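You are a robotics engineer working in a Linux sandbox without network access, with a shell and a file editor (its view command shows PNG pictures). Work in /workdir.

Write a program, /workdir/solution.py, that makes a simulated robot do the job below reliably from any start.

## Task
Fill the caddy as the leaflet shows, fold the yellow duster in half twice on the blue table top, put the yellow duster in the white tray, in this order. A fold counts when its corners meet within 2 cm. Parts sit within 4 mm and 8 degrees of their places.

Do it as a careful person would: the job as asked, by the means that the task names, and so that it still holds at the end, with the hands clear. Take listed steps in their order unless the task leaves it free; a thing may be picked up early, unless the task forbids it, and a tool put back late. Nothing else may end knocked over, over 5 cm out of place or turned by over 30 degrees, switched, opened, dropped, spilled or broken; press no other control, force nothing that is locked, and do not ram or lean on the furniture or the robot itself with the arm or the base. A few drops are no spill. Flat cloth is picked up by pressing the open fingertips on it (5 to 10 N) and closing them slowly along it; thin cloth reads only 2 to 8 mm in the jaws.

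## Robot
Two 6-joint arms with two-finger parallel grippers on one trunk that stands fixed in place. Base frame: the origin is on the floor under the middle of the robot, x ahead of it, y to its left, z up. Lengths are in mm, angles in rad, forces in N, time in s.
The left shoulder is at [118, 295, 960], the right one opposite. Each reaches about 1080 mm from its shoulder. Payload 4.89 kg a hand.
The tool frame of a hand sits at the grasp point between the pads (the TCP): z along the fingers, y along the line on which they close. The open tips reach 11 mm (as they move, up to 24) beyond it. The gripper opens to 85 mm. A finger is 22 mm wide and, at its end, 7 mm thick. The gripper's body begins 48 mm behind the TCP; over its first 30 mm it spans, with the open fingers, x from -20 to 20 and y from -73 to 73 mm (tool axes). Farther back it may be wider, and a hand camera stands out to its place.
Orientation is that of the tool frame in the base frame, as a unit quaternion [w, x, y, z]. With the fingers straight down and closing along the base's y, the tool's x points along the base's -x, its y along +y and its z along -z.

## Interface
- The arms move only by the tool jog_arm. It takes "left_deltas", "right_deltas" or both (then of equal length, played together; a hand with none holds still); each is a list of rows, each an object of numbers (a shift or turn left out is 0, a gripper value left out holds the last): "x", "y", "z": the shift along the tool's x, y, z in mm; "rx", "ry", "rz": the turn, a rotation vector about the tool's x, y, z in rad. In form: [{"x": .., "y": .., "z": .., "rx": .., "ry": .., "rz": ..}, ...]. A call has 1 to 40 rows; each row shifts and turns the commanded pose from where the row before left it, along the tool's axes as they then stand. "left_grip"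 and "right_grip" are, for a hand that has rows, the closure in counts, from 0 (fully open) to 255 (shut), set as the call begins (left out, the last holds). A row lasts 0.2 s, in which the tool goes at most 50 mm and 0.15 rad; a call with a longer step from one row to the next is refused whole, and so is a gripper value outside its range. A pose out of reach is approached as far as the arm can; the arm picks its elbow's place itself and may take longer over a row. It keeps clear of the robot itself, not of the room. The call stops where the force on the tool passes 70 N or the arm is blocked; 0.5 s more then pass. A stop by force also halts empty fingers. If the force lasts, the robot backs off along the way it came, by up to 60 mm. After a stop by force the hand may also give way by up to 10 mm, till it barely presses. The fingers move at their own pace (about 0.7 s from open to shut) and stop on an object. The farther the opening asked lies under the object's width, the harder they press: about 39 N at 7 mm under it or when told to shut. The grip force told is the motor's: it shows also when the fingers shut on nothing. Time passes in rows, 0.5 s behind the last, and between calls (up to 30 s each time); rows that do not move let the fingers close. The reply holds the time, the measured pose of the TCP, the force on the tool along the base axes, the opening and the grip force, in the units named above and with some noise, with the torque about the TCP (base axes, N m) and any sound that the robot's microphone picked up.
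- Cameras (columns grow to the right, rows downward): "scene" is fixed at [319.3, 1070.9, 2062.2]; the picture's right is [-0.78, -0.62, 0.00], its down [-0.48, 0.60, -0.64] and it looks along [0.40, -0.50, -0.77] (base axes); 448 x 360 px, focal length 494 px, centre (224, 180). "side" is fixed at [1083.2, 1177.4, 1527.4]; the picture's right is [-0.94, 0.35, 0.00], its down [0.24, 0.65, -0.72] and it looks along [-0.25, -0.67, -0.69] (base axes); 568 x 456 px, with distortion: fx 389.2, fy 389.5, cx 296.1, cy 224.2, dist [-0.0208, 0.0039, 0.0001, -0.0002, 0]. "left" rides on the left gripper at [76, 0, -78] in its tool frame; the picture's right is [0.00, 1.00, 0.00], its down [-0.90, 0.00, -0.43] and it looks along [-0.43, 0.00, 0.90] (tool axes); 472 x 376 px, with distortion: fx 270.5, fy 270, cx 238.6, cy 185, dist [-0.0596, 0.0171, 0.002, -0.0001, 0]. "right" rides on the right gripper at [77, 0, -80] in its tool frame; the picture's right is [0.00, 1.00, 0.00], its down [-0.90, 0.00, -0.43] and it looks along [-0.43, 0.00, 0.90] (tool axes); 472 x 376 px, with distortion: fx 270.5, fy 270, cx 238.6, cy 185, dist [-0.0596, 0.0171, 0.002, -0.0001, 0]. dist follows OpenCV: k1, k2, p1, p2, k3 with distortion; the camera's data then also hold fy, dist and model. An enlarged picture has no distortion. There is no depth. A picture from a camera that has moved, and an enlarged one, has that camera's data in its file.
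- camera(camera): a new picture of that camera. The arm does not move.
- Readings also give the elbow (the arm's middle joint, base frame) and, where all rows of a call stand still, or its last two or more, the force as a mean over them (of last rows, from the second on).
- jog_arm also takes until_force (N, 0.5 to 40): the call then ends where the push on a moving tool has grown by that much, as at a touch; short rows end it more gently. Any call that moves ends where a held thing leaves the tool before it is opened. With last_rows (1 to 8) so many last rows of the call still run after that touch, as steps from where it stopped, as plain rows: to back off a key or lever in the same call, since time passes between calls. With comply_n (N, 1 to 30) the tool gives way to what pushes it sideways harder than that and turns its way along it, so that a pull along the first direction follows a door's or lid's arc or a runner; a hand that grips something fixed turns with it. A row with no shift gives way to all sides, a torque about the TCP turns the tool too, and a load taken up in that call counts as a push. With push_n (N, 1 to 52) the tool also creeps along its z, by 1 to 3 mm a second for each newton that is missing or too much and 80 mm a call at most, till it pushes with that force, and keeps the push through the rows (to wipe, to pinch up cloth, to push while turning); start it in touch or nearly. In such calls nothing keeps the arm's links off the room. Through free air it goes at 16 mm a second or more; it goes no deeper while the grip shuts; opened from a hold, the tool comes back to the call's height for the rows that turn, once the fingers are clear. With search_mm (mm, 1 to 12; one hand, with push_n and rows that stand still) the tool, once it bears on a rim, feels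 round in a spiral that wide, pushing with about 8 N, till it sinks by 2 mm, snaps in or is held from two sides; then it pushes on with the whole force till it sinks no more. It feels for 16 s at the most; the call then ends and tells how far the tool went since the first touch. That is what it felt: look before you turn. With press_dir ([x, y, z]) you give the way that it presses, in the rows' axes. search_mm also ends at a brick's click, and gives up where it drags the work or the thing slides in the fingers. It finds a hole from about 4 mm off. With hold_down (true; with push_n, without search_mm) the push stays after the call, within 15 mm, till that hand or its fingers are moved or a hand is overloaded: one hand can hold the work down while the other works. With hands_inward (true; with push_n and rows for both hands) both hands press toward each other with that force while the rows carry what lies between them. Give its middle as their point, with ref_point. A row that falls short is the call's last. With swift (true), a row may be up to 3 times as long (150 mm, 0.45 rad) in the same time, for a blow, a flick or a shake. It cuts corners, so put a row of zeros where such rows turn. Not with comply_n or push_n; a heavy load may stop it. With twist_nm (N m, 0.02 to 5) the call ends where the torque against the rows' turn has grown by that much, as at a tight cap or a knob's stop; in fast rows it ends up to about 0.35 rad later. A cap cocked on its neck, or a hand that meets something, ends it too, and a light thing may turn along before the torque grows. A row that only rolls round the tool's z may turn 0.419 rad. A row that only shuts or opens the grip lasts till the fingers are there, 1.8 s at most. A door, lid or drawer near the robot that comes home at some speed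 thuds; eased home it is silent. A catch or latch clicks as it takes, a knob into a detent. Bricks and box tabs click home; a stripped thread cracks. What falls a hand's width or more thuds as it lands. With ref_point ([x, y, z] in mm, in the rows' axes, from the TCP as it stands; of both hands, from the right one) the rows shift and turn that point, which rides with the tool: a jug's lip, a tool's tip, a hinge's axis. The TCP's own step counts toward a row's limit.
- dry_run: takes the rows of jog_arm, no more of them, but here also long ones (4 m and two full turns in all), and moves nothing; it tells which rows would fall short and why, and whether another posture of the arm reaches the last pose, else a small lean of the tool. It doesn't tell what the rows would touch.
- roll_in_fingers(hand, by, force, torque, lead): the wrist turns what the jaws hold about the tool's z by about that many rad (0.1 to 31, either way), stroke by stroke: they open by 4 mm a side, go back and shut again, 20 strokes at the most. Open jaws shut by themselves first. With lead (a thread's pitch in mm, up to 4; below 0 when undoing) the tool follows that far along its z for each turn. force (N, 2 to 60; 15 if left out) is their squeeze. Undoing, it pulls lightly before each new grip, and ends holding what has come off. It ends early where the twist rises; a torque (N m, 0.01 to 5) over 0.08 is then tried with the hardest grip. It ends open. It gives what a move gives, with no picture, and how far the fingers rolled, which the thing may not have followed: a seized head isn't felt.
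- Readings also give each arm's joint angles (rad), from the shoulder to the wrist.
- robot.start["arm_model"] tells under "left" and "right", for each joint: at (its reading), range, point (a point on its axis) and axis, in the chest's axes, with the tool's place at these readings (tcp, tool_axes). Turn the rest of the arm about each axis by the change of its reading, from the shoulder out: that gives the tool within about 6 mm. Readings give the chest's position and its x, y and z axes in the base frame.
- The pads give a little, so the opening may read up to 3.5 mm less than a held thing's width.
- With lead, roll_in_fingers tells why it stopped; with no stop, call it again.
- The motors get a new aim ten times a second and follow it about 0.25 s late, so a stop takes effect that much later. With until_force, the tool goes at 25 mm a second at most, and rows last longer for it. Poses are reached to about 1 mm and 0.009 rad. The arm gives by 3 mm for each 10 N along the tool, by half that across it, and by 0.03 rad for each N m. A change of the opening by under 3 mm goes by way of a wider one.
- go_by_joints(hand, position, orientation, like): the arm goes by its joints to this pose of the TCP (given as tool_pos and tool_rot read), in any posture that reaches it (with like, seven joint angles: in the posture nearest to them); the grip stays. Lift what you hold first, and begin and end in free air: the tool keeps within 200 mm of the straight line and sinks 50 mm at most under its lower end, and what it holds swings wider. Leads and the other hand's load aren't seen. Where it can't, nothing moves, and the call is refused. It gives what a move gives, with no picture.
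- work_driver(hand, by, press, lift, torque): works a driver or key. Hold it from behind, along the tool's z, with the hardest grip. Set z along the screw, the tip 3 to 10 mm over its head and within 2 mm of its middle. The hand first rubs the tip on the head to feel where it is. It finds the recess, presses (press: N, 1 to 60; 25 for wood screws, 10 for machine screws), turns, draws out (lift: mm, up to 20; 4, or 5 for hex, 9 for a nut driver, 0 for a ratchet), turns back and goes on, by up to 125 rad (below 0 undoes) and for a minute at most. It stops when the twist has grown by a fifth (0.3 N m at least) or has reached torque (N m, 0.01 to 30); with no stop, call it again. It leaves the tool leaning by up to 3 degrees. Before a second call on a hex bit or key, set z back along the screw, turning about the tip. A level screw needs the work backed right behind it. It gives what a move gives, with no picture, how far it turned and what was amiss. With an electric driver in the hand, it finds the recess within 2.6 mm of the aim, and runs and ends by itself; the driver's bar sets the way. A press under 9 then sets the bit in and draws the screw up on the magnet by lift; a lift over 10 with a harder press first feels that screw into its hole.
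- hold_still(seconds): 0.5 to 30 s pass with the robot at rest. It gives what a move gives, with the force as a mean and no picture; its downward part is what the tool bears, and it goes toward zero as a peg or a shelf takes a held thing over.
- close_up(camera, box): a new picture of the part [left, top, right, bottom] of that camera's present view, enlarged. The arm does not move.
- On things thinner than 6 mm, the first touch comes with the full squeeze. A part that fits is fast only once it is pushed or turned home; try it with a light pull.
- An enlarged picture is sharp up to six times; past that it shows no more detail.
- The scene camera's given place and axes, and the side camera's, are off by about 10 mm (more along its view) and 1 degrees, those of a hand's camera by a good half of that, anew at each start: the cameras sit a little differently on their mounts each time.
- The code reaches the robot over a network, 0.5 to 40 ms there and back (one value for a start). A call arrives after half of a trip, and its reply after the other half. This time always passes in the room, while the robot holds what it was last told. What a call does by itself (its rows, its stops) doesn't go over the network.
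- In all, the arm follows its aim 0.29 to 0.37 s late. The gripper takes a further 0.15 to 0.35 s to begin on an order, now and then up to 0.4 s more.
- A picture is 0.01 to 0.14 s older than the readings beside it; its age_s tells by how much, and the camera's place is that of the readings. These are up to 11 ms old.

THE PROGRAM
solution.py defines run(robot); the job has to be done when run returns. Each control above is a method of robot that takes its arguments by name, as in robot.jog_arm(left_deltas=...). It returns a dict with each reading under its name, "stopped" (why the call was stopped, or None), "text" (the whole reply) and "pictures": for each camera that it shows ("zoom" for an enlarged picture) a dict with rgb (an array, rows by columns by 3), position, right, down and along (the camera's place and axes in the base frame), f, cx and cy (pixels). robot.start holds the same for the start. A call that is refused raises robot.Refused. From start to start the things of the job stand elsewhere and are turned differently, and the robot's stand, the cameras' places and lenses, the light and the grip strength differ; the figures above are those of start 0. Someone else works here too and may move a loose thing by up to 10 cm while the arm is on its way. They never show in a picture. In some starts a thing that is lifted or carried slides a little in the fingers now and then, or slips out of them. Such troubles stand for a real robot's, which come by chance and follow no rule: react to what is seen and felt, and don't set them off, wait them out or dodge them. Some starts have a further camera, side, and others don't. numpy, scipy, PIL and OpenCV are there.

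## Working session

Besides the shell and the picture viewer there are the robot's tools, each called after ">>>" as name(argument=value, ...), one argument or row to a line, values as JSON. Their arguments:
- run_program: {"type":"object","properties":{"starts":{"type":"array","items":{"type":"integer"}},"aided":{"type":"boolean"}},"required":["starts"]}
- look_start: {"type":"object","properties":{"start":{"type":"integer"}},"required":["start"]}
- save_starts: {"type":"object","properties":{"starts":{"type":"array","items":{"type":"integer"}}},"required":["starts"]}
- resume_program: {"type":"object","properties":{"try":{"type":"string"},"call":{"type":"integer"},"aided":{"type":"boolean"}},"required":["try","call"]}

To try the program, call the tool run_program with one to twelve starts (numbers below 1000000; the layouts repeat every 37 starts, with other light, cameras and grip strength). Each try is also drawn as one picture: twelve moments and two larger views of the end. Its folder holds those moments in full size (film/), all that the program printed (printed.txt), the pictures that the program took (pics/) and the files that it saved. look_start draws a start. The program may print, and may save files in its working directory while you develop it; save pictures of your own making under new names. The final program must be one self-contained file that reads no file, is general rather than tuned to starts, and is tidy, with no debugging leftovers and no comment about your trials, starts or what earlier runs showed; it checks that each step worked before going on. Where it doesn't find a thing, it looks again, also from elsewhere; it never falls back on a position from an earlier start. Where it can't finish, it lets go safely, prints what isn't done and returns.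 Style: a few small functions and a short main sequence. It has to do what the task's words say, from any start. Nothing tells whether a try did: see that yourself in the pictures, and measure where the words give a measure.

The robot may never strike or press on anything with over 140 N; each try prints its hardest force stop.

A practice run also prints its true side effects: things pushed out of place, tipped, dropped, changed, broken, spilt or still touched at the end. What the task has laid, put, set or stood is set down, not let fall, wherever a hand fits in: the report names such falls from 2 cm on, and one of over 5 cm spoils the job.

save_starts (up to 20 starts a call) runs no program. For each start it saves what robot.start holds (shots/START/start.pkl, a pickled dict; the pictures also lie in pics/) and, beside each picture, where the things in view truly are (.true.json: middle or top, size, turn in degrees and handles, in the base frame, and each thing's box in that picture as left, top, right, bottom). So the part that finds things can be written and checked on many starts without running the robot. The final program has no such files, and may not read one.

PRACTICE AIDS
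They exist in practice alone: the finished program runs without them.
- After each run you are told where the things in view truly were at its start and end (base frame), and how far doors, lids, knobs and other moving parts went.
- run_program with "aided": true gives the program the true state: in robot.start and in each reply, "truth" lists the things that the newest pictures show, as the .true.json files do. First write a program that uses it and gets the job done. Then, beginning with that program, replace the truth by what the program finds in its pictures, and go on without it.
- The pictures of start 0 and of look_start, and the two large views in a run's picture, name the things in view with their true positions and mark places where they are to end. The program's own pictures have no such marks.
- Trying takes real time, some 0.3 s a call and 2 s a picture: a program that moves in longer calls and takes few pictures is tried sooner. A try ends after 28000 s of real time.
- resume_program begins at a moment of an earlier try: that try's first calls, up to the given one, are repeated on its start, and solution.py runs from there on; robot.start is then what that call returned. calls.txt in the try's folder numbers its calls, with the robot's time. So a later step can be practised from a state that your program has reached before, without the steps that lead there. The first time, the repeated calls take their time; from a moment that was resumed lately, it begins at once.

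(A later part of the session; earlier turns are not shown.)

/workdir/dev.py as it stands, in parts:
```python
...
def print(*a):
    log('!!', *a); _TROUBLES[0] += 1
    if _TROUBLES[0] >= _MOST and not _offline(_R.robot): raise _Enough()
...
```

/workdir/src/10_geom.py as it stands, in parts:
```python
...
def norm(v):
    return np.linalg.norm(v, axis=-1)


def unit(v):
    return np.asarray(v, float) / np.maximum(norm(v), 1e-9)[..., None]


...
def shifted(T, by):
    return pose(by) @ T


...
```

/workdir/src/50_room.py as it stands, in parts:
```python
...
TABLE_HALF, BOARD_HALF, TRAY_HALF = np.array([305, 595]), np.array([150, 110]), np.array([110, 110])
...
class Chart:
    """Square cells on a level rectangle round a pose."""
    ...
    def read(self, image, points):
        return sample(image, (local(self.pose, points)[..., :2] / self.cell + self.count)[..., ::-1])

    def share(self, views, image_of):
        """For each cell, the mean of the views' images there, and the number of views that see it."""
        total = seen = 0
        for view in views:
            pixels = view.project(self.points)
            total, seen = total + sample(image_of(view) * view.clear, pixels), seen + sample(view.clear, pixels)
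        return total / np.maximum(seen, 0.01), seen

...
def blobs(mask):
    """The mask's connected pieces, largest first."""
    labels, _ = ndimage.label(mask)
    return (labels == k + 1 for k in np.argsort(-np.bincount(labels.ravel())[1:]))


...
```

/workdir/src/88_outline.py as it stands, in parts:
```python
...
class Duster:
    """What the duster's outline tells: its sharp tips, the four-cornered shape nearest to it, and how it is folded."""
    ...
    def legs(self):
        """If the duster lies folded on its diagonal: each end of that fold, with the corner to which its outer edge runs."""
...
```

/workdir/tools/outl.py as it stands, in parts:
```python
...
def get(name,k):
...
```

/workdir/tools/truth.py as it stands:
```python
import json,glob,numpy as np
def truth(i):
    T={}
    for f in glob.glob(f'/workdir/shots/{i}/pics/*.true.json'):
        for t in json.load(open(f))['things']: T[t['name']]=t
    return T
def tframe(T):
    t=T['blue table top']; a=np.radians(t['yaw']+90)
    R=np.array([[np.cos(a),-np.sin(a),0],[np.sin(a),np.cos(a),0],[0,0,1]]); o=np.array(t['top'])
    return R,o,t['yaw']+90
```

```bash
cd /workdir && cat src/70_plan.py src/75_look.py src/99_main.py dev.py lab0.py
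```

```text
# ---------------------------------------------------------------- keeping clear, and choosing a grasp

HOVER, WALL_HEIGHT = 70, 2000

# Room beside the part for each finger, room to keep round the fingers, and the cost of making do with that
BERTHS = ((8, 6, 0), (5.5, 3.5, 1.5), (13, 3.5, 2), (4, 2, 4))


class Skyline:
    """How high the table is built up at each spot, with these parts on it."""

    def __init__(self, room, parts):
        self.chart, self.base, self.grown = room.fine, at(room.table)[2], {}
        behind = np.maximum.accumulate(room.clutter)
        piles = [np.minimum(2.5 * room.chart.cell * depth + foot * (depth > 0), top)
                 for depth, foot, top in ((np.cumsum(behind, axis=0), 20, 290), (depth_in(room.duster), 5, 65))]
        points = self.chart.points
        rim = TRAY_HEIGHT * (np.abs(outside(local(room.tray, points), TRAY_HALF) + 3) < 4)
        self.heights = np.float32(np.max([room.chart.read(np.maximum(*piles), points), room.ground(points) - self.base, rim], axis=0))
        self.heights[self.chart.own[..., 0] > TABLE_HALF[0]] = WALL_HEIGHT
        for part in parts:
            if part.pose is not None:
                self.add(part.shape, part.pose)

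    def add(self, shape, T):
        points = carry(T, np.r_[shape.skin, shape.edge_table[0]])
        cells = np.round(local(self.chart.pose, points)[:, :2] / self.chart.cell + self.chart.count).astype(int)
        np.maximum.at(self.heights, tuple(np.clip(cells, 0, 2 * self.chart.count).T), points[:, 2] - self.base)

    def top(self, points, margin):
        """The height of the highest thing within the margin round each point."""
        if margin not in self.grown:
            size = 2 * round(margin / self.chart.cell) + 1
            kind = cv2.MORPH_ELLIPSE if margin < 20 else cv2.MORPH_RECT
            self.grown[margin] = cv2.dilate(self.heights, cv2.getStructuringElement(kind, (size, size)))
        return self.base + self.chart.read(self.grown[margin], points)

    def gap(self, points, margin):
        return np.min(points[..., 2] - self.top(points, margin), axis=-1)

    def hand_gap(self, arm, poses, opening, margin):
        """For each pose, how far the arm could sink before it touches something."""
        return np.min([self.gap(carry(poses, finger_points(opening).reshape(-1, 3)), margin),
                       self.gap(carry(poses, HAND_BODY), 14) - 6, self.gap(arm.links(poses), 50) - 55], axis=0)


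def travel(arm, sky, goal, load=None, opening=None, speed=200, low=False):
    """Go up as far as is needed to pass over everything, then across, then down to the goal."""
    start = arm.pose
    lowest = max(0 if low else at(start)[2], at(goal)[2], 0 if load is not None else sky.base + 135)
    for height in lowest + np.arange(0, 300, 12):
        up, over = (arm.within_reach(shifted(T, (height - at(T)[2]) * Z)) for T in (start, goal))
        path = np.r_[[up], arm.between(up, over, 40)]
        gap = sky.hand_gap(arm, path, max(arm.opening, opening or 0), 12).min()
        if gap > 12 and (load is None or sky.gap(carry(path, load), 12).min() > 12):
            return arm.go(up, over, goal, speed=speed, opening=opening)
    raise Trouble("there is no free way")


def symmetries(shape):
    """The poses that lay the shape on itself."""
    turns = pose(turn=np.outer(np.arange(0, 6.2, np.pi / (12 if shape.round else 1)), Z))
    return turns if shape.ends_differ else np.r_[turns, turns @ pose(shape.height * Z, np.pi * X)]


def grasps(shape):
    """For each pair of sides: the width, tool poses in the shape's frame that hold it there, and their costs."""
    widest = shape.rings[:, :2].max(axis=0)
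    top = shape.rings[shape.rings[:, 0] > 0.9 * widest[0], 2].max()
    pad = grid(np.linspace(-10, 10, 7), [0], -np.arange(1.5, 35, 3))
    for side in range(1 if shape.round else 2):
        width, span, along = 2 * widest[1 - side], 3.3 if shape.round else widest[side], (X, Y)[side]
        offsets = np.arange(-4, 5) * (max(span, 10) / 4)
        pitch, offset, height = grid(np.arange(-12, 12) * np.pi / 12, offsets, np.arange(top, 0, -1.5 - top / 25)).T[..., None]
        fingers = np.sin(pitch) * along - np.cos(pitch) * Z
        tips = frame(offset * along + height * Z, np.cross(np.cross(Z, along), fingers), fingers)
        touch = carry(tips, pad)
        touching = (np.abs(touch @ along) < span) & (touch[..., 2] > 0) & (touch[..., 2] < top)
        count = np.maximum(touching.sum(axis=1), 1)
        centre = np.sum(touch * touching[..., None], axis=1) / count[:, None]
        lopsided = np.abs(touching @ pad[:, 0]) / count + np.abs(centre @ along) / 2
        costs = (8 if shape.round else 20) / count + 0.12 * lopsided + 0.02 * np.abs(centre[:, 2] - top / 2)
        yield width, (tips @ pose(-finger_tip(width) * Z))[count > 4], costs[count > 4]


def posture_costs(arm, sky, poses, width):
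    """What it costs the arm to take these poses; infinite where it plainly cannot."""
    costs = np.full(poses.shape[:-2], np.inf)
    steep = poses[..., 2, 2] < -0.48
    T = poses[steep]
    tips = grid([-11, 11], [-width / 2 - 9, width / 2 + 9], [finger_tip(width)])
    can = arm.reaches(T) & arm.reaches(shifted(T, HOVER * Z)) & (sky.gap(carry(T, tips), 0) > 1)
    costs[steep] = np.where(can, 3 * np.arccos(np.minimum(-T[:, 2, 2], 1)) ** 1.5 + 0.25 * np.abs(arm.roll(T)), np.inf)
    return costs


def berth_costs(arm, sky, poses, costs, width):
    """The costs with that of a tight spot added, and how wide to open the hand at each pose."""
    untried, openings, extra = np.isfinite(costs), np.zeros(costs.shape), np.full(costs.shape, np.inf)
    for room_for_finger, margin, cost in BERTHS:
        opening, fits = width + 2 * room_for_finger, untried.copy()
        fits[untried] = sky.hand_gap(arm, poses[untried], opening, margin) > 1.5
        extra[fits], openings[fits], untried = cost, opening, untried & ~fits
    return costs + extra, openings


def plan_transfer(arm, room, part, goal):
    """The best way to take the part from where it is to the goal in one grasp, or None."""
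    start = frame(at(part.pose), Z, axis(part.pose, 2)) if part.shape.round and part.pose[2, 2] < 0.98 else part.pose
    ends, skies, best = [T @ symmetries(part.shape) for T in (start, goal)], [], None
    for T in (start, goal):
        skies.append(Skyline(room, [other for other in PARTS if other is not part]))
        skies[-1].add(part.shape, T)
    for width, holds, costs in grasps(part.shape):
        postures = [posture_costs(arm, sky, end[:, None] @ holds, width) for sky, end in zip(skies, ends)]
        least = costs + postures[0].min(axis=0) + postures[1].min(axis=0)
        for batch in np.array_split(np.argsort(least), len(least) // 15):
            if least[batch[0]] >= (best.cost - 0.5 if best else np.inf):
                break
            (picking, pick_openings), (placing, place_openings) = (
                berth_costs(arm, sky, end[:, None] @ holds[batch], posture[:, batch], width)
                for sky, end, posture in zip(skies, ends, postures))
            total = costs[batch] + picking.min(axis=0) + placing.min(axis=0)
            k = total.argmin()
            i, j = picking[:, k].argmin(), placing[:, k].argmin()
            if total[k] < (best.cost if best else np.inf):
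                best = SimpleNamespace(cost=total[k], width=width, hold=holds[batch[k]], start=ends[0][i], goal=ends[1][j],
                                       pick_opening=pick_openings[i, k], place_opening=place_openings[j, k])
    return best


def free_spots(room, parts, near):
    """Bare, flat spots well away from these parts and all else, the nearest to a point first."""
    sky = Skyline(room, parts)
    spots = Chart(room.table, TABLE_HALF - 70, 15).points.reshape(-1, 3)
    spots[:, 2] = room.ground(spots)
    rim = np.abs(outside(local(room.board, spots), BOARD_HALF))
    spots = spots[(sky.top(spots, 50) < spots[:, 2] + 10) & (rim > 40) & ~room.on(spots, "caddy", "tray")]
    return spots[np.argsort(norm(spots - near))]


# ---------------------------------------------------------------- looking round

def look(arm, table, target, offset, turn=0, width=None, sky=None):
    """A picture of the target from this offset in the table's axes, or from as near to there as the arm gets."""
    eye = target + table[:3, :3] @ offset
    for _ in range(40):
        T = sight_pose(eye, target, bearing(axis(table, 0)) + turn)
        if not arm.reaches(T):
            eye = eye + 15 * level(arm.shoulder - eye)
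        elif sky and sky.hand_gap(arm, T, FULLY_OPEN, 12) < 20:
            eye = eye + 12 * Z - 6 * axis(table, 0)
        else:
            break
    opening = None if arm.holds else FULLY_OPEN
    if sky:
        travel(arm, sky, T, opening=opening, speed=240)
    else:
        arm.go(T, opening=opening, speed=240)
    return snap(arm, target if width else None, width)


def park(arm):
    arm.go(frame(np.array([440, 450 * arm.side, 1100]), -X, -Z), speed=240)


def find_table(robot, arms):
    """The table's rough pose from the fixed cameras; if they don't show it, again with the arms drawn back."""
    pictures = robot.start["pictures"]
    names = [name for name in pictures if name not in ("left", "right")]
    for _ in range(2):
        in_the_way = np.concatenate([arm.links(arm.pose) for arm in arms])
        views = [View(pictures[name], in_the_way=in_the_way) for name in names]
        table, match = find_rectangle(views, "table", TABLE_HALF + 20, Chart(pose((600, 0, TABLE_HEIGHT)), (1300, 1500), 20))
        if match > 0.2:
            return facing_away(table)
        for arm in arms:
            park(arm)
        pictures = {name: robot.camera(camera=name)["pictures"][name] for name in names}
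    raise Trouble("the blue table was not found")


def best_caddy(views, table):
    finds = [find_caddy(view, table) for view in views if view.shows["wood"].mean() > 0.04]
    return max(finds, key=lambda find: find[1], default=(table, 0))


def overview(arm, table):
    """Pictures of the whole table from high up, and the pose of the caddy in them."""
    views = []
    for x, ys in ((-150, (-390, -130, 130, 390)), (-50, (260, 0, -260))):
        views += [look(arm, table, carry(table, [(x, y, 0)])[0], (-130, 0, 470)) for y in ys]
        caddy, match = best_caddy(views[-len(ys):], table)
        if match > 22:
            return views, caddy
    raise Trouble("the caddy was not found")


def explore(arm, table):
    """Calibrate the hand's camera on the caddy's holes, and find the big things on the table."""
    views, caddy = overview(arm, table)
    stands = (((-30, 110, 270), -1.3), ((-10, 0, 290), 0), ((-30, -110, 270), 1.3), ((-150, 0, 250), 0))
    near = [look(arm, caddy, at(caddy), offset, turn, 190) for offset, turn in stands]
    views += [look(arm, caddy, carry(caddy, [(-40, y, 0)])[0], (-30, 0, 300)) for y in (-130, 130)]
    caddy, edges = fit_edges(CADDY, caddy, near + views, (12, 12, 9, 9, 6, 6, 4, 3, 2, 1.5, 1.5), (30, 30, 30, 0, 0, 0.1), calibrate=True)
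    if fit_edges(CADDY, caddy, near, (1.5,), np.zeros(6))[1] < 0.5:
        raise Trouble("the camera could not be calibrated on the caddy")
    table = shifted(table, (at(caddy)[2] - CADDY.height - BOARD_HEIGHT - at(table)[2]) * Z)
    room = Room(locate(views, "table", TABLE_HALF, Chart(table, TABLE_HALF + 200, 10)))
    room.caddy = caddy
    room.board = locate(views, "wood", BOARD_HALF, Chart(shifted(room.table, BOARD_HEIGHT * Z), TABLE_HALF, 6))
    room.tray = locate(views, "white", TRAY_HALF, Chart(shifted(room.table, TRAY_HEIGHT * Z), TABLE_HALF, 6))
    room.map_duster(views)
    room.map_clutter(views)
    return room


def track_caddy(room, views, start):
    """Fit the caddy anew, from this pose, to the rims that the parts leave in sight; they move along with it."""
    placed = [part for part in PARTS if part.placed]
    views = [view.without([carry(hole_of(start, part), part.shape.corners.clip([-99, -99, CADDY.depth], None))
                           for part in placed]) for view in views]
    caddy, edges = fit_edges(CADDY, start, views, (6, 4, 3, 2, 1.5, 1.5), (3, 3, 0, 0, 0, 0.01))
    if edges > 0.45 and norm(carry(caddy, CADDY.points) - carry(room.caddy, CADDY.points)).max() > 1.5:
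        room.caddy = caddy
        for part in placed:
            part.pose = hole_of(caddy, part)
    return edges > 0.45


def survey(arm, room, whole_table=False):
    """Look over the board and its surroundings, or over the whole table, and find the parts that are still loose."""
    middle = 0 if whole_table else local(room.table, at(room.board))[1] - 40
    front = [(-200, y, -110) for y in np.arange(-450, 451, 180) if whole_table or abs(y) < 300]
    back = [(-100 + 60 * whole_table, y, -10) for y in np.arange(420, -421, -210) if whole_table or abs(y) < 300]
    sky = Skyline(room, PARTS)
    views = [look(arm, room.table, carry(room.table, [(x, middle + y, 0)])[0], (lean, 0, 320), sky=sky)
             for x, y, lean in front + back]
    if not track_caddy(room, views, room.caddy):
        track_caddy(room, views, best_caddy(views, room.table)[0])
    room.map_duster(views)
    for view in views:
        room.weigh(view)
    for part in sorted(PARTS, key=lambda part: (not part.placed, PLAINEST_FIRST.index(part.shape.colours[0]))):
        if not part.placed:
            fits = search(room, part, views)
            part.leads = [T for score, _, T in fits[:3] if score > 0.14]
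            part.pose = part.leads[0] if part.leads else None
        for view in views if part.pose is not None else ():
            explain(view, part)


def close_look(arm, room, part, offset):
    """An enlarged picture of the part, without the parts that stand in front of it."""
    middle = middle_of(part)
    view = look(arm, room.table, middle, offset, width=55 + 0.7 * part.shape.height, sky=Skyline(room, PARTS))
    nearer = lambda other: norm((middle_of(other) - at(view.camera))[:2]) < norm((middle - at(view.camera))[:2])
    view = view.without([carry(other.pose, other.shape.corners) for other in PARTS if other.placed and nearer(other)])
    room.weigh(view)
    return view


def inspect(arm, room, part):
    """Follow the part's leads till enlarged pictures show it, and fit its pose to them; returns the pictures."""
    for part.pose in part.leads:
        views = []
        for offset in ((-90, 70, 220), (10, -70, 230), (-100, -50, 210)):
            views.append(close_look(arm, room, part, offset))
            if len(views) > 1:
                spots = middle_of(part) + grid(range(-15, 16, 3), range(-15, 16, 3), [0])
                poses = [part.pose, *likely_poses(room, part.shape, views, spots)]
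                _, edges, T = best_fit(room, part.shape, views, poses, 12)
                if edges > 0.5:
                    part.pose, part.leads = T, [T]
                    return views
    part.pose, part.leads = None, []
    raise Trouble(f"the {part.name} was not found")


def run(robot):
    readings = dict(robot.start)
    arms = [Arm(robot, name, readings) for name in ("left", "right")]
    table = find_table(robot, arms)
    main, helper = sorted(arms, key=lambda arm: norm(arm.shoulder - at(table)))
    park(helper)
    room = explore(main, table)
    fill_caddy(main, room)


# ======== development harness (not part of the final program)
import pickle, time, traceback, builtins, functools
_run = run
np.set_printoptions(suppress=True, precision=1, linewidth=200)
def _offline(r): return type(r).__name__ == 'Replay'
class _Rec:
    def __init__(s, robot):
        s.robot, s.Refused, s.start, s.calls, s.truth, s.t = robot, robot.Refused, robot.start, [], {}, 0
        s.f = open('rec.pkl', 'wb') if not _offline(robot) else None
        s.keep('start', {}, robot.start)
    def keep(s, name, k, r):
        s.calls.append(name); s.t = r.get('time_s', s.t)
        for t in r.get('truth') or []:
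            o = s.truth.get(t['name']); c = lambda t: np.array(t.get('centre', t.get('top')), float)
            if o and norm(c(t) - c(o)) > 4 and t['name'] != _HELD[0] and _L and 'duster' not in t['name']: log('  moved', t['name'], c(t) - c(o), t.get('tilt'))
            s.truth[t['name']] = t
        if r.get('stopped') and 'as much as was asked' not in r['stopped'] and _L: log('  stop:', r['stopped'][:110])
        if s.f:
            r = dict(r, text=r.get('text', '')[:300] if r.get('stopped') or k.get('search_mm') else ''); r['truth'] = [{q: t.get(q) for q in ('name', 'centre', 'top', 'yaw', 'tilt', 'own_corners', 'lies_open', 'top_z') if q in t} for t in r.get('truth') or []]; k = {q: (len(v) if q.endswith('deltas') else v) for q, v in k.items()}; r['pictures'] = {n: dict(p, rgb=None) for n, p in (r.get('pictures') or {}).items()}
            pickle.dump((name, k, r), s.f); s.f.flush()
    def __getattr__(s, name):
        def call(**k):
            try: r = getattr(s.robot, name)(**k)
            except s.Refused as e:
                s.keep(name, k, {'refused': str(e)}); raise
            s.keep(name, k, r); return r
        return call
_R = None; _L = None; _HELD = [None]
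def log(*a):
    _L.write('%5.0f #%d ' % (_R.t, len(_R.calls) - 1) + ' '.join(('%.2f' % x) if isinstance(x, float) else str(x) for x in a) + '\n'); _L.flush()
_TROUBLES = [0]
class _Enough(BaseException): pass
def print(*a):
    log('!!', *a); _TROUBLES[0] += 1
    if _TROUBLES[0] >= _MOST and not _offline(_R.robot): raise _Enough()
_MOST = 4
def _err(part, T=None):
    T = part.pose if T is None else T; t = _R.truth.get(part.name)
    if T is None or not t: return '-'
    c = carry(T, [[0, 0, part.shape.height / 2]])[0]; tilt = np.degrees(np.arccos(np.clip(T[2, 2], -1, 1)))
    return '%s/%.0f(%d)' % (c - t['centre'] if norm(c - t['centre']) > 1.8 else 'ok', tilt, t['tilt'])
def _after(name, f):
    g = globals()[name]
    @functools.wraps(g)
    def h(*a, **k):
        r = g(*a, **k); f(r, *a, **k); return r
    globals()[name] = h
_after('explore', lambda r, arm, t: log('room', at(r.table), np.degrees(bearing(axis(r.table, 0))), 'caddy', at(r.caddy) - _R.truth.get('track care caddy', {}).get('centre', 0), 'mount', at(arm.mount_error)))
_after('survey', lambda r, *a, **k: log('survey', *[p.name.replace('wheel ', '')[:4] + ':' + _err(p) for p in PARTS if not p.placed and (p.pose is None or not _R.truth.get(p.name) or norm(middle_of(p) - _R.truth[p.name]['centre']) > 4)]))
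_after('inspect', lambda r, arm, room, p: log('inspect', p.name, len(r), _err(p)))
_after('plan_transfer', lambda r, *a: (not r or r.cost > 4) and log('plan', *([r.cost, 'tilts', int(np.degrees(np.arccos(min(1, -(r.start @ r.hold)[2, 2])))), int(np.degrees(np.arccos(min(1, -(r.goal @ r.hold)[2, 2])))), 'open', r.pick_opening, r.place_opening] if r else [None])))
_after('pick', lambda r, arm, room, p, *a: _HELD.__setitem__(0, p.name))
_c = [None]
def _tc(r, room, views, *a):
    if not r and len(views) > 2 or (_c[0] is not None and room.caddy is not _c[0]): log('caddy', r, len(views), at(room.caddy) - _R.truth.get('track care caddy', {}).get('centre', 0))
    _c[0] = room.caddy
_after('track_caddy', _tc)
_after('lower', lambda r, arm, t: at(arm.pose)[2] - at(t)[2] > 3 and log('lowered', at(arm.pose)[2] - at(t)[2]))
_after('seen_hold', lambda r, arm, p, hold: (r is not hold or not _err(p, arm.pose @ np.linalg.inv(r)).startswith('ok')) and log('hold', step_between(r, hold) * [1, 1, 1, 57, 57, 57] if r is not hold else 'kept', 'true', _err(p, arm.pose @ np.linalg.inv(r))))
_after('seen_seated', lambda r, arm, room, p: log('seated', r, _err(p)))
_after('put_aside', lambda r, arm, room, p, *a: log('aside', p.name, r))
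def run(robot):
    global _R, _L
    _L = open('log.txt' if not _offline(robot) else '/tmp/replay_log.txt', 'w'); _R = _Rec(robot)
    try: _run(_R)
    except _Enough: pass
    except Exception:
        log(traceback.format_exc()[-900:])
        if _offline(robot): raise
    log('end, cpu', time.process_time()); _L.close(); _R.f and _R.f.close()

# ======== cloth logging
import os, sys, json, glob
def ticket():
    for k in range(99):
        try: os.mkdir('/tmp/queue/%d' % k); return k
        except FileExistsError: pass
G = SimpleNamespace(room=None, arms=None, rounds=0, most=7)
def true_corners(): return np.array((_R.truth.get('yellow duster') or {}).get('own_corners') or np.zeros((4, 3)), float)
def tf(p, n=3): return str(local(G.room.table, np.asarray(p)[..., :3])[..., :n].round().astype(int).tolist()).replace(' ', '').replace('],[', ' ').replace('[[', '[').replace(']]', ']')
def state():
    C = true_corners()
    if not C.any(): return ''
    d = np.sort(norm(C[:, None] - C)[np.triu_indices(4, 1)])
    return tf(C) + (' SPREAD %d' % d[-1] if d[-1] < 90 else ' GAPS %d %d' % tuple(d[:2]) if d[1] < 70 else '')
def tip(arm): return carry(arm.pose, [finger_tip(arm.opening) * Z])[0]
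def peek(arms, width=70):
    for arm in arms:
        lens = arm.lens; p = local(arm.pose @ arm.camera_in_tool, tip(arm)); size = np.array(lens['rgb'].shape[1::-1])
        m = np.array([lens['cx'], lens['cy']]) + lens['f'] * p[:2] / p[2]; half = size * min(0.999, lens["f"] * width / p[2] / size[1]) / 2
        m = np.clip(m, half, size - half); _R.close_up(camera=arm.name, box=np.r_[m - half, m + half].tolist())
def _seen(d, arms, room, *a):
    G.room, G.arms = room, arms
    log('SEE %.2f' % d.share, d.size.round(), 'rag %d' % d.ragged, 'TRI' * bool(d.legs()), *['F%d' % t for t in range(3) if d.lies_folded(t)], state(), norm(true_corners() - np.roll(true_corners(), 1, 0)).round().astype(int) if d.share > 0.58 else '')
    G.rounds += 1
    if G.rounds >= G.most: raise _Enough()
def _easy(r, sky, ch):
    p, w = r
    if G.room: log(' way', sys._getframe(2).f_code.co_name, ''.join(a.name[0] for a in p), tf(w[0], 2), tf(w[-1], 2), 'lean', [[int(np.degrees(np.arccos(min(1, -q[k][2, 2])))) for k in (0, -1)] for q in p.values()])
if 'OFFLINE' not in os.environ:
    _after('see_duster', _seen); _after('easiest', _easy)
    _after('pinch', lambda r, paths, *a: (log(' w', *['%.1f/%d' % (a.opening, a.readings[a.name + '_gripper_force']) for a in paths])))
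    _after('can_move', lambda r, p: r or log(' dry run says no'))
    _after('draw_out', lambda r, paths, k: log(' span %d' % norm(np.subtract(*map(tip, paths)))))
    _after('find_tray', lambda r, arm, room, sky: log(' tray', tf(at(room.tray)), 'corners in it', local(room.tray, true_corners())[:, :2].round().astype(int).tolist()))
def true_parts():
    for part in PARTS:
        t = _R.truth.get(part.name); h = part.shape.height
        part.pose = t and pose(t['centre'], np.radians(t['yaw'] + 90) * Z) @ pose(turn=(t['tilt'] > 45) * np.pi / 2 * X) @ pose(-h / 2 * Z)
def clear_parts(arm, room):
    spots = [room.table @ pose((-260 + 55 * k, 440, 0) if arm.side > 0 else (170, -250 - 60 * k, 0)) for k in range(5)]
    for part in sorted([p for p in PARTS if p.pose is not None], key=lambda p: -middle_of(p)[2]):
        if local(room.table, middle_of(part))[1] > 175: continue
        c = middle_of(part); low = part.pose[2, 2] < 0.7
        hold = frame(c * [1, 1, 0] + (760 + 4 if low else c[2] + part.shape.height / 2 - 2) * Z, axis(part.pose, 2) if low else axis(part.pose, 0), -Z)
        if abs(arm.roll(hold)) > 1.6: hold = hold @ pose(turn=np.pi * Z)
        sky = Skyline(room, PARTS); travel(arm, sky, shifted(hold, 70 * Z), opening=68, speed=240); arm.go(hold); arm.grip(0); part.pose = None
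        goal = shifted(hold, (at(spots.pop(0)) - c) * [1, 1, 0])
        try:
            arm.go(arm.within_reach(shifted(hold, 170 * Z)), shifted(goal, 170 * Z), shifted(goal, 12 * Z), speed=240)
            arm.go(shifted(goal, -12 * Z), speed=25, until_force=3)
        except Trouble: pass
        arm.grip(68); arm.go(shifted(arm.pose, 150 * Z), speed=240)
def cloth_room(robot):
    readings = dict(robot.start); arms = [Arm(robot, name, readings) for name in ("left", "right")]
    table = find_table(robot, arms); arms = sorted(arms, key=lambda arm: norm(arm.shoulder - at(table)))
    park(arms[1]); room = explore(arms[0], table); true_parts(); clear_parts(arms[0], room)
    G.room, G.arms = room, arms
    pickle.dump((arms[0].name, arms[0].mount_error, arms[0].balance, {k: v for k, v in room.__dict__.items() if k not in ('chart', 'fine')}, robot.start['arm_model'], robot.start['pictures'], {k: v for k, v in robot.start.items() if k not in ('pictures', 'truth', 'text')}), open('state.pkl', 'wb'))
    return arms, room
def resumed_room(robot, d):
    name, me, bal, rd, _, pics, st = pickle.load(open('/workdir/runs/%s/state.pkl' % d, 'rb'))
    now = robot.start; robot.start = dict(st, pictures=pics); readings = dict(robot.start)
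    arms = sorted([Arm(robot, n, readings) for n in ('left', 'right')], key=lambda a: a.name != name)
    readings.update({k: v for k, v in now.items() if k != 'pictures'})
    arms[0].mount_error, arms[0].balance = me, bal; room = Room(rd['table']); room.__dict__.update(rd)
    room.duster = room.duster * False; room.bay = find_bay(room); G.room, G.arms = room, arms
    return arms, room
```

```bash
cd /workdir && cat tools/outl.py tools/pics.py tools/lg.sh tools/plan_test.py; for s in 15 7 10 34 20 22 17 6 1 4 9 12; do echo "== $s"; bash tools/lg.sh runs/035_start$s | grep "SEE" | cut -c1-150; done
```

```text
import sys,time; sys.path.insert(0,'/workdir/tools')
from replay import *
from truth import truth
S=build(); use(S,globals())
def get(name,k):
    d='/workdir/runs/'+name.replace('_','_start'); R=records(d); lay=int(name.split('_')[1])%37
    k=max(j for j in range(min(k+1,len(R))) if R[j][2].get('pictures'))
    rd={}
    for n,kw,r in R[:k+1]: rd.update({a:b for a,b in r.items() if a!='pictures'})
    T=truth(lay); t=T['blue table top']; tab=facing_away(pose(t['top'],np.radians(t['yaw']+90)*Z))
    st=pickle.load(open(f'/workdir/shots/{lay}/start.pkl','rb')); r0=dict(st)
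    arms=sorted([Arm(types.SimpleNamespace(start=st),n,r0) for n in ('left','right')],key=lambda a:norm(a.shoulder-at(tab))); r0.update(rd)
    tr=[t for n,kw,r in R[:k+1] for t in r.get('truth') or [] if t['name']=='yellow duster'][-1]
    return View(list(decode(R[k][2])['pictures'].values())[0],arms[0]),tab,np.array(tr['own_corners'],float)
ims=[];L=[]
for a in sys.argv[1:]:
    n,k=a.split(':'); v,tab,C=get(n,int(k))
    chart=Chart(shifted(tab,2*Z),TABLE_HALF+10,1); share,seen=chart.share([v],duster_pixels); patch=next(blobs(share>0.5))
    cells=max(cv2.findContours(np.uint8(patch),cv2.RETR_EXTERNAL,cv2.CHAIN_APPROX_NONE)[0],key=len)[:,0]
    D=Duster(ndimage.gaussian_filter1d(chart.points[cells[:,1],cells[:,0]],1,axis=0,mode='wrap'))
    im=bgr(v)
    for p in v.project(D.outline): im[int(round(p[1]))%im.shape[0],int(round(p[0]))%im.shape[1]]=(255,0,0)
    for p,b in zip(v.project(D.tips),D.bluntness): cv2.circle(im,tuple(p.round().astype(int).tolist()),5,(0,0,255),1); cv2.putText(im,'%.1f'%b,tuple((p+6).astype(int).tolist()),0,0.4,(255,255,255))
    cv2.polylines(im,[v.project(D.corners).round().astype(np.int32)],True,(0,255,0))
    for p in v.project(C): cv2.drawMarker(im,tuple(p.round().astype(int).tolist()),(255,0,255),0,7)
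    for e,p in D.legs(): cv2.line(im,*[tuple(q.round().astype(int).tolist()) for q in v.project(np.array([e,p]))],(255,255,255))
    print(a,'share %.2f'%D.share,D.size.round(),D.sides.round(),'rag %.0f'%D.ragged,[t for t in range(3) if D.lies_folded(t)],[round(norm(a-b)) for a,b in D.legs()],'true',norm(C-np.roll(C,1,0)).round())
    ims.append(im);L.append(a)
mosaic(ims,4,'/workdir/view/a.png',0.9,L)
"""pics.py cols scale start:call ... : pictures of the given calls of the newest try at each start"""
import sys; sys.path.insert(0,'/workdir/tools')
from replay import *
F=[];L=[];C={}
for a in sys.argv[3:]:
    n,c=a.split(':'); d=trydir(int(n)) if '_' not in n else '/workdir/runs/'+n.replace('_','_start')
    R=C.setdefault(d,None) or records(d); C[d]=R
    lo,hi=(list(map(int,c.split('-')))*2)[:2]
    ks=[k for k in range(lo,min(hi+1,len(R))) if R[k][2].get('pictures')] or [max(k for k in range(lo+1) if R[k][2].get('pictures'))]
    for k in ks:
        for p in R[k][2]['pictures'].values(): F.append(p['file']); L.append(f'{n}:{k}')
mosaic(F,int(sys.argv[1]),'/workdir/view/a.png',float(sys.argv[2]),L)
#!/bin/bash
# lg.sh dir : cloth lines of a log
grep -v "inspect\|seated\|lowered\|hold \|plan \|caddy\|room\|survey\|sank" $1/log.txt | sed 's/array//g; s/  */ /g' | tr -d '\n' | sed 's/\( *[0-9]* #[0-9]*\)/\n\1/g'; echo
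import sys,time; sys.path.insert(0,'/workdir/tools')
from data import *
from truth import truth
S=build(['/workdir/dev.py','/workdir/lab0.py','/workdir/exp.py']); use(S,globals())
import builtins; print=builtins.print
for name in ('pinch','follow','let_loose','draw_out','park','touch_down','jog','move'): setattr(S,name,lambda *a,**k:None)
S.Arm.go=lambda *a,**k:None; S.can_move=lambda p:True
last={}
e0=S.easiest
def easiest(sky,ch):
    t=time.time(); p,w=e0(sky,ch); last['w']=w; last['p']=p
    last['txt']=last.get('txt','')+' | %s %s>%s %s'%(''.join(a.name[0] for a in p),tf(w[0]),tf(w[-1]),[int(np.degrees(np.arccos(-q[:,2,2].clip(-1,1))).max()) for q in p.values()])
    return p,w
S.easiest=easiest
def poly(P):
    P=carry(room.table,np.c_[np.array(P,float)[:,:2],np.full(len(P),2)])
    if cv2.contourArea(np.float32(P[:,:2]),True)<0: P=P[::-1]
    return Duster(ndimage.gaussian_filter1d(np.concatenate([spaced(a,b,1.1) for a,b in zip(P,np.roll(P,-1,0))]),1,axis=0,mode='wrap'))
H=[(-221,31),(-160,26),(-140,10),(-100,20),(-78,22),(-70,10),(-66,-70),(-85,-80),(-62,-100),(-115,-100),(-180,-135),(-200,-133),(-265,-100),(-268,-85),(-260,-65),(-225,-15),(-236,-10)]
for lay in map(int,sys.argv[2:]) if sys.argv[2:] else range(37):
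    st=pickle.load(open(f'shots/{lay}/start.pkl','rb')); T=truth(lay)
    if 'white tray inside' not in T: print(lay,'no tray'); continue
    rd=dict(st); arms=[Arm(types.SimpleNamespace(start=st),n,rd) for n in ('left','right')]
    t=T['blue table top']; room=Room(facing_away(pose(t['top'],np.radians(t['yaw']+90)*Z)))
    room.board,room.caddy=room.table@pose((-110,270,9)),room.table@pose((-32,270,31))
    t=T['white tray inside']; room.tray=pose(np.add(t['top'],18*Z),np.radians(t['yaw'])*Z); own=room.chart.own
    room.clutter=(outside(own-(175,360,0),(95,150))<0)|(norm(own-(175,-30,0))<100)|(own[...,0]>305)
    arms=sorted(arms,key=lambda a:norm(a.shoulder-at(room.table)))
    tf=lambda p:str(local(room.table,np.asarray(p)[...,:3])[...,:2].round().astype(int).tolist()).replace(' ','').replace('],[',' ').replace('[[','').replace(']]','')
    for p in PARTS: p.pose=hole_of(room.caddy,p)
    room.bay=find_bay(room); sky=Skyline(room,PARTS); y=local(room.table,at(room.bay))[1]; t0=time.time(); last['txt']=''
    def tr(f,*a):
        try: f(*a); return True
        except Trouble as e: last['txt']+=' | FAIL '+f.__name__
    s=arms[0].side; inl=lambda L,P:local(room.table,carry(L,np.c_[np.array(P,float),np.zeros(len(P))]))
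    sq=poly([(-285,y-164),(43,y-164),(43,y+164),(-285,y+164)]); W=sys.argv[1]
    if 'T' in W: tr(spread_out,arms,room,sky,poly(H))
    if '1' in W:
        for S.TRICK[0] in ('roll2.4','tilt roll1.6'): tr(spread_out,arms,room,sky,poly(inl(diagonal(room,-s),[(8,220),(8,-220),(-225,0)])))
    if '2' in W:
        for h in edge_holds(room,sq): tr(lay_as_sheet,arms,room,sky,[h])
    if 'F' in W: tr(fold,arms,room,sky,sq); x=local(room.table,last['w'][-1][0,:3])[0]; tr(fold,arms,room,sky,poly([(x+12,y-164),(x+12,y+164),(x-152,y+164),(x-152,y-164)]))
    print(lay,arms[0].name[0],'y%d'%y,'%.0fs'%(time.time()-t0),last['txt'].replace('FAIL lay_as_sheet','-'))
== 15
 86 #52 SEE 0.24 [168. 216.] rag 56 [-103,-33,1 -60,-101,23 -228,-60,1 -213,33,1]
 140 #75 SEE 0.49 [236. 431.] rag 156 TRI [-278,111,2 -254,-198,27 -254,113,4 35,104,8]
 197 #100 SEE 0.74 [280. 336.] rag 63 [22,100,12 65,-122,9 -265,-111,1 -246,118,15] [269 226 330 230]
 250 #123 SEE 0.98 [332. 333.] rag 13 F0 [-293,103,1 -285,-230,7 46,-223,1 31,87,3] [324 332 331 311]
 303 #144 SEE 0.48 [165. 339.] rag 18 [-262,125,1 -256,-205,4 -243,-215,3 -252,111,6] GAPS 16 17
 350 #167 SEE 0.35 [150. 357.] rag 21 [-3,99,25 -292,-40,4 -305,-48,1 -18,84,8] GAPS 14 27
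== 7
 93 #52 SEE 0.24 [168. 217.] rag 55 [-98,-28,0 -55,-97,22 -223,-54,0 -207,39,0]
 148 #75 SEE 0.49 [236. 430.] rag 154 TRI [-281,114,0 -261,-195,11 -248,121,4 34,111,0]
 209 #100 SEE 0.89 [303. 337.] rag 17 [43,113,21 46,-153,5 -289,-126,0 -254,133,21] [298 266 335 262]
 266 #124 SEE 0.89 [295. 334.] rag 8 [-242,-219,0 6,-193,11 -4,123,2 -252,106,7] [326 250 316 248]
 326 #148 SEE 0.87 [299. 333.] rag 12 [-243,-211,0 12,-187,6 18,126,7 -243,115,7] [326 256 313 261]
 379 #171 SEE 1.01 [334. 336.] rag 7 F0 [30,-201,14 -290,-194,5 -287,135,2 30,119,20] [320 320 329 318]
== 10
 88 #52 SEE 0.24 [168. 216.] rag 55 [-111,-34,2 -66,-101,24 -235,-63,2 -222,30,2]
 144 #75 SEE 0.51 [243. 430.] rag 153 TRI [-277,113,3 -251,-204,20 -247,114,5 41,103,2]
 204 #100 SEE 0.88 [315. 351.] rag 22 [26,113,13 37,-173,30 -250,-209,3 -243,113,23] [269 287 291 323]
 257 #123 SEE 1.01 [335. 369.] rag 31 [-289,130,2 -287,-203,2 31,-205,16 37,121,7] [326 333 318 326]
 316 #148 SEE 0.99 [334. 360.] rag 23 [-253,141,2 -270,-191,2 56,-206,4 65,114,12] [319 332 326 320]
 375 #173 SEE 0.99 [328. 360.] rag 23 [-255,141,4 -267,-191,2 54,-204,2 67,122,8] [323 332 321 326]
== 34
 106 #59 SEE 0.24 [168. 217.] rag 55 [-109,-33,1 -64,-100,23 -233,-62,1 -220,31,1]
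 160 #82 SEE 0.49 [236. 435.] rag 155 TRI [-278,108,2 -256,-200,27 -261,104,8 42,97,1]
 221 #107 SEE 0.77 [282. 333.] rag 52 [41,101,16 62,-144,6 -264,-122,1 -266,113,16] [307 246 327 235]
 272 #135 SEE 0.81 [287. 336.] rag 27 [64,106,6 64,-143,2 -264,-109,1 -246,114,17] [310 249 331 224]
 324 #163 SEE 0.84 [289. 340.] rag 25 [66,124,15 65,-138,1 -263,-92,1 -238,131,18] [304 262 332 225]
 381 #187 SEE 0.87 [296. 336.] rag 8 [-230,-206,1 25,-205,19 7,121,3 -223,125,1] [331 256 326 230]
== 20
 94 #52 SEE 0.24 [168. 217.] rag 55 [-110,-24,1 -65,-91,23 -234,-53,1 -221,40,1]
 150 #75 SEE 0.50 [314. 318.] rag 214 TRI [-278,136,1 -254,-168,24 -253,138,4 37,125,10]
 223 #110 SEE 0.88 [290. 338.] rag 14 [41,138,20 43,-107,1 -294,-97,1 -271,141,12] [312 246 337 239]
 290 #144 SEE 0.85 [287. 339.] rag 12 [-223,160,5 0,143,1 -10,-187,1 -232,-159,13] [319 224 330 224]
 357 #177 SEE 1.03 [337. 338.] rag 10 F0 [32,148,13 -299,143,2 -296,-187,1 30,-175,9] [323 331 330 326]
 410 #198 SEE 0.49 [167. 336.] rag 5 [-261,150,13 -262,-185,3 -263,-184,1 -259,149,1] GAPS 2 12
== 22
 86 #52 SEE 0.24 [170. 217.] rag 55 [-110,-27,1 -65,-94,23 -234,-56,1 -221,37,1]
 139 #75 SEE 0.52 [312. 329.] rag 214 TRI [-284,130,1 -261,-168,29 -255,121,4 45,122,1]
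 210 #110 SEE 0.81 [286. 335.] rag 11 [38,127,12 55,-144,1 -255,-174,2 -275,92,19] [315 272 311 267]
 276 #145 SEE 1.01 [334. 335.] rag 9 F0 [40,143,13 -285,136,1 -281,-196,1 50,-179,3] [322 325 332 331]
 328 #166 SEE 0.51 [168. 337.] rag 5 F1 [-261,138,1 -259,136,3 -263,-198,11 -261,-192,9] GAPS 3 6
 376 #187 SEE 0.26 [168. 174.] rag 9 F2 [-256,-116,5 -253,-111,11 -246,-125,1 -255,-113,3] SPREAD 18
== 17
 89 #52 SEE 0.24 [168. 217.] rag 55 [-109,-34,1 -65,-101,23 -234,-62,1 -221,30,1]
 142 #75 SEE 0.51 [319. 319.] rag 214 TRI [-273,-200,1 29,-188,24 -271,-169,4 -265,124,1]
 214 #110 SEE 0.50 [306. 326.] rag 209 TRI [68,-197,6 -254,-202,17 72,-166,1 12,94,29]
 285 #144 SEE 0.88 [290. 338.] rag 9 [35,-210,11 41,52,8 -290,43,3 -286,-196,9] [322 262 332 239]
 352 #178 SEE 0.90 [298. 336.] rag 9 [-251,-216,7 26,-201,21 2,128,3 -253,106,9] [322 278 330 256]
 420 #211 SEE 1.02 [335. 336.] rag 11 F0 [35,-206,13 -287,-202,2 -299,128,1 32,121,5] [327 323 330 330]
== 6
 88 #52 SEE 0.24 [168. 216.] rag 57 [-111,-34,1 -65,-101,23 -234,-63,1 -221,30,1]
 141 #75 SEE 0.47 [233. 430.] rag 157 TRI [-271,-200,1 42,-179,21 -282,-185,3 -246,86,1]
 210 #110 SEE 0.40 [199. 404.] rag 131 [18,-181,15 -240,-203,7 17,-166,28 14,83,28]
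 232 #125 SEE 0.40 [198. 403.] rag 131 [18,-181,15 -240,-203,7 17,-166,28 14,83,28]
 253 #140 SEE 0.40 [199. 404.] rag 131 [18,-181,15 -240,-203,7 17,-166,28 14,83,28]
 273 #155 SEE 0.40 [199. 403.] rag 132 [18,-181,15 -240,-203,7 17,-166,28 14,83,28]
== 1
 97 #52 SEE 0.20 [167. 207.] rag 73 [4,-164,9 114,-204,16 0,-331,1 190,-302,1]
 120 #67 SEE 0.20 [167. 206.] rag 74 [4,-164,9 114,-204,16 0,-331,1 190,-302,1]
 143 #82 SEE 0.20 [166. 206.] rag 76 [4,-164,9 114,-204,16 0,-331,1 190,-302,1]
 165 #97 SEE 0.21 [169. 221.] rag 77 [4,-164,9 114,-204,16 0,-331,1 190,-302,1]
== 4
 92 #52 SEE 0.24 [167. 217.] rag 59 [-110,-33,1 -66,-100,23 -231,-59,1 -223,31,1]
 150 #75 SEE 0.48 [233. 436.] rag 154 TRI [-265,-193,1 35,-179,28 -283,-181,2 -252,123,4]
 217 #109 SEE 0.46 [238. 408.] rag 152 TRI [49,-182,28 -252,-193,3 80,-184,8 28,92,29]
 290 #143 SEE 0.47 [234. 401.] rag 27 TRI [66,-192,8 52,85,31 52,-204,11 -252,-152,7]
 362 #177 SEE 0.76 [287. 336.] rag 7 [-226,-44,6 -273,-161,1 54,-183,16 36,85,27] [293 126 328 269]
 430 #211 SEE 0.82 [298. 334.] rag 13 [-35,108,4 -197,156,1 -248,-168,5 40,-171,24] [290 169 328 289]
== 9
 96 #58 SEE 0.24 [167. 217.] rag 57 [-110,-34,1 -66,-101,23 -234,-63,1 -221,29,1]
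 150 #81 SEE 0.49 [241. 440.] rag 155 TRI [-270,-199,1 44,-172,22 -278,-176,4 -270,127,4]
 220 #115 SEE 0.48 [241. 408.] rag 143 TRI [38,-211,1 -269,-140,2 54,-191,15 58,101,17]
 294 #150 SEE 0.89 [291. 337.] rag 7 [54,-195,9 32,72,20 -282,53,3 -274,-196,6] [328 268 315 249]
 362 #184 SEE 0.90 [296. 340.] rag 6 [-241,-221,6 27,-187,21 14,125,13 -252,106,7] [327 271 312 267]
 429 #217 SEE 1.02 [336. 336.] rag 19 [30,-202,13 -292,-181,13 -286,140,7 19,113,26] [316 322 321 306]
== 12
 108 #59 SEE 0.24 [168. 216.] rag 56 [-110,-33,1 -66,-101,23 -234,-62,1 -221,30,1]
 162 #82 SEE 0.49 [237. 432.] rag 154 TRI [-269,-188,1 42,-164,21 -280,-160,3 -260,134,3]
 233 #116 SEE 0.46 [238. 395.] rag 142 TRI [45,-203,1 -267,-158,4 59,-176,14 30,73,24]
```

```bash
cd /workdir && python3 tools/pics.py 4 1.0 035_15:75 035_7:75 035_10:75 035_20:75 035_17:75 035_6:75 035_4:75 035_9:81 035_12:82 035_34:82 035_22:75
```

```text
(no output)
```

View /workdir/view/a.png

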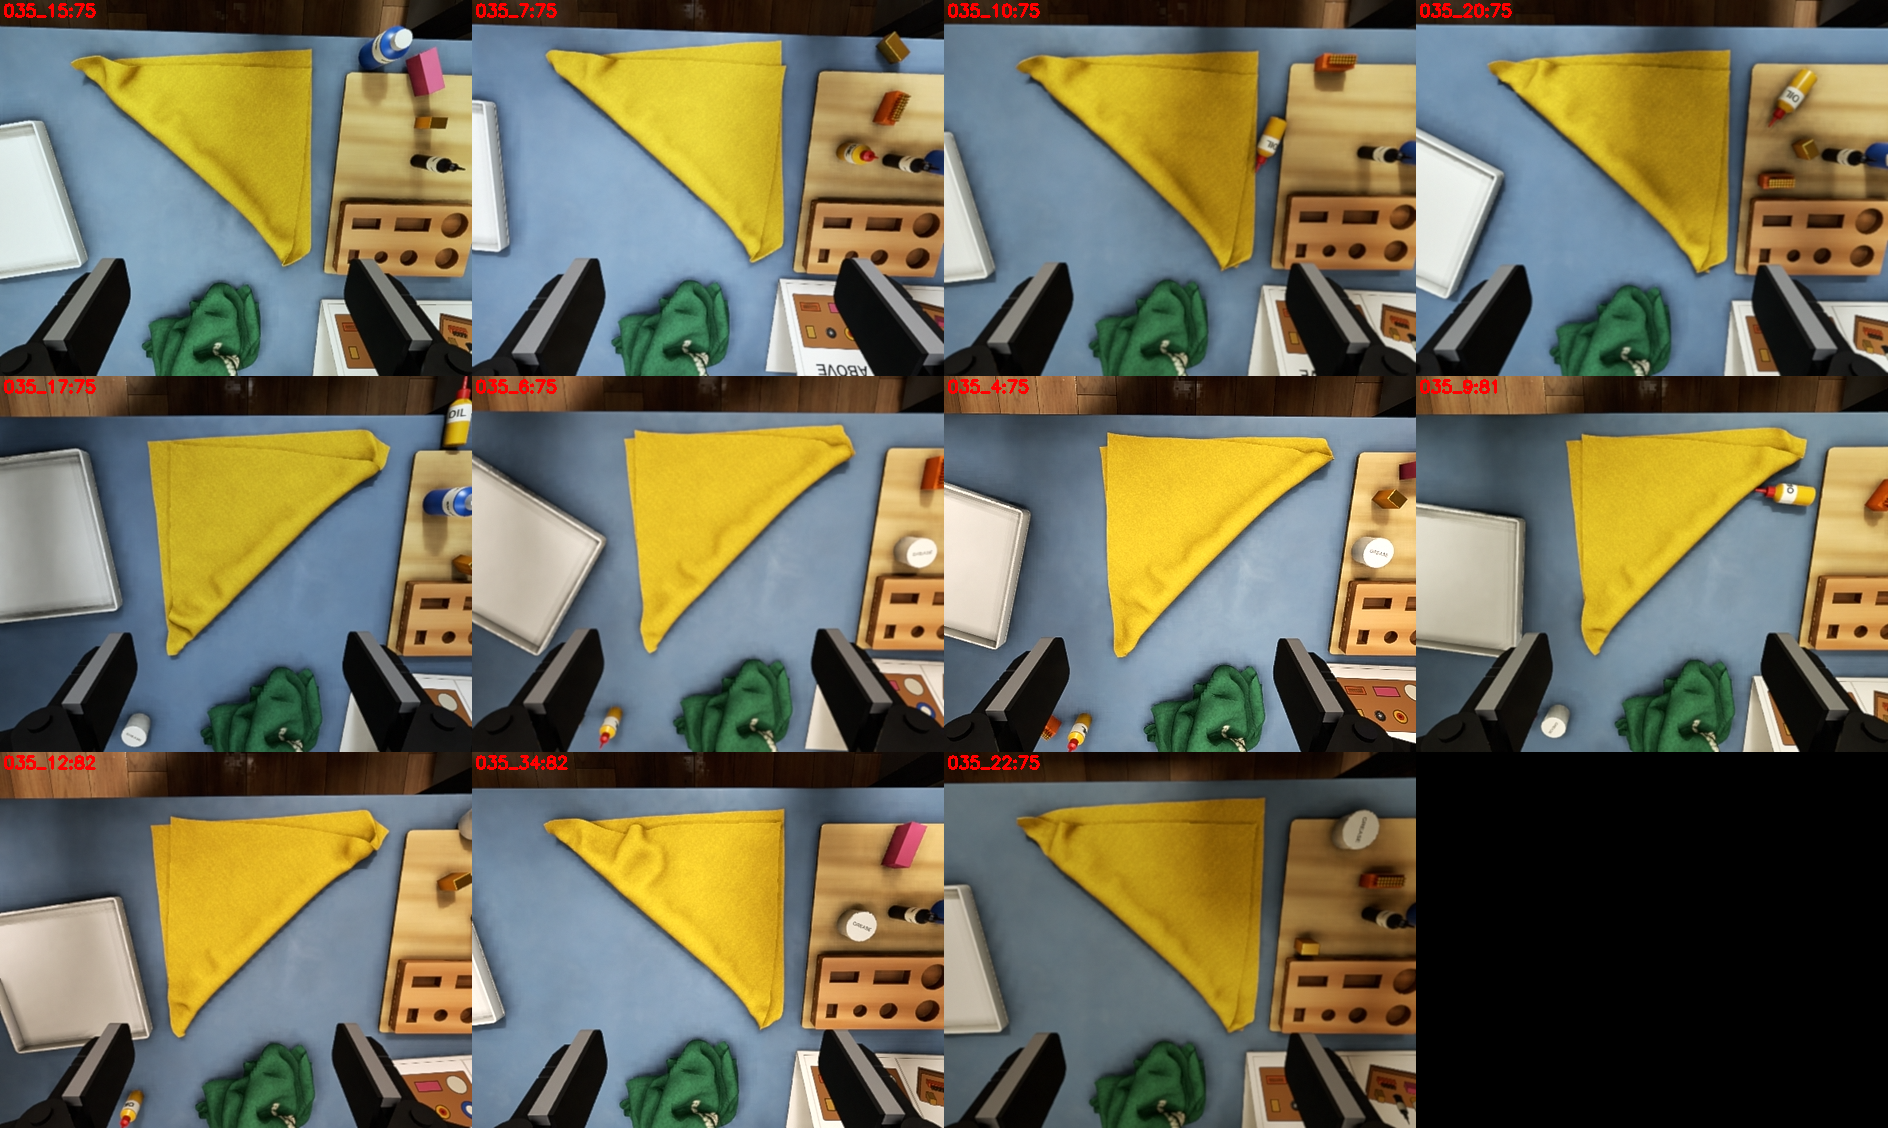

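```bash
cd /workdir
cat > /tmp/t5.py <<'E'
import sys; sys.argv=['x']
exec(open('/workdir/tools/outl.py').read().split('ims=[]')[0])
def dus(a):
    n,k=a.split(':'); v,tab,C=get(n,int(k))
    chart=Chart(shifted(tab,2*Z),TABLE_HALF+10,1); share,seen=chart.share([v],duster_pixels); patch=next(blobs(share>0.5))
    cells=max(cv2.findContours(np.uint8(patch),cv2.RETR_EXTERNAL,cv2.CHAIN_APPROX_NONE)[0],key=len)[:,0]
    return Duster(ndimage.gaussian_filter1d(chart.points[cells[:,1],cells[:,0]],1,axis=0,mode='wrap')),v,tab,C,chart.points[patch]
if __name__=='__main__':
  for a in '035_15:75 035_7:75 035_10:75 035_20:75 035_34:82 035_22:75 035_17:75 035_6:75 035_4:75 035_9:81 035_12:82'.split():
    D,v,tab,C,P=dus(a); out=[]
    for end,apex in D.legs():
        k=np.argmin(norm(C-end)); u=unit(apex-end); n=unit(np.cross(u,np.cross(D.middle-end,u)))
        out.append('BD'[k//2]+' '+' '.join('%d'%((norm(P-end)<r).sum()/r**2*114.6) for r in (25,40,60,90))+' strip %d'%((C[2]-C[0])@n))
    print(a,sorted(out))
E
python3 /tmp/t5.py; python3 tools/pics.py 3 1.3 035_15:52 035_17:52 035_4:52
```

```text
035_15:75 ['B 64 58 51 49 strip 24', 'D 144 136 113 88 strip 0']
035_7:75 ['B 84 71 60 53 strip 32', 'D 146 137 118 92 strip -5']
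035_10:75 ['B 72 63 57 52 strip 30', 'D 143 132 113 89 strip 0']
035_20:75 ['B 81 64 58 54 strip 25', 'D 136 132 112 88 strip -1']
035_34:82 ['B 78 65 56 51 strip 16', 'D 147 124 98 77 strip 4']
035_22:75 ['B 75 68 66 63 strip 28', 'D 141 115 92 75 strip 8']
035_17:75 ['B 85 68 60 55 strip 30', 'D 118 109 93 76 strip 1']
035_6:75 ['B 77 65 56 48 strip 15', 'D 131 127 103 82 strip -9']
035_4:75 ['B 89 72 60 52 strip 12', 'D 134 109 87 70 strip -17']
035_9:81 ['B 81 68 60 52 strip 23', 'D 112 97 82 68 strip -8']
035_12:82 ['B 86 68 57 51 strip 28', 'D 113 105 91 74 strip -11']
```

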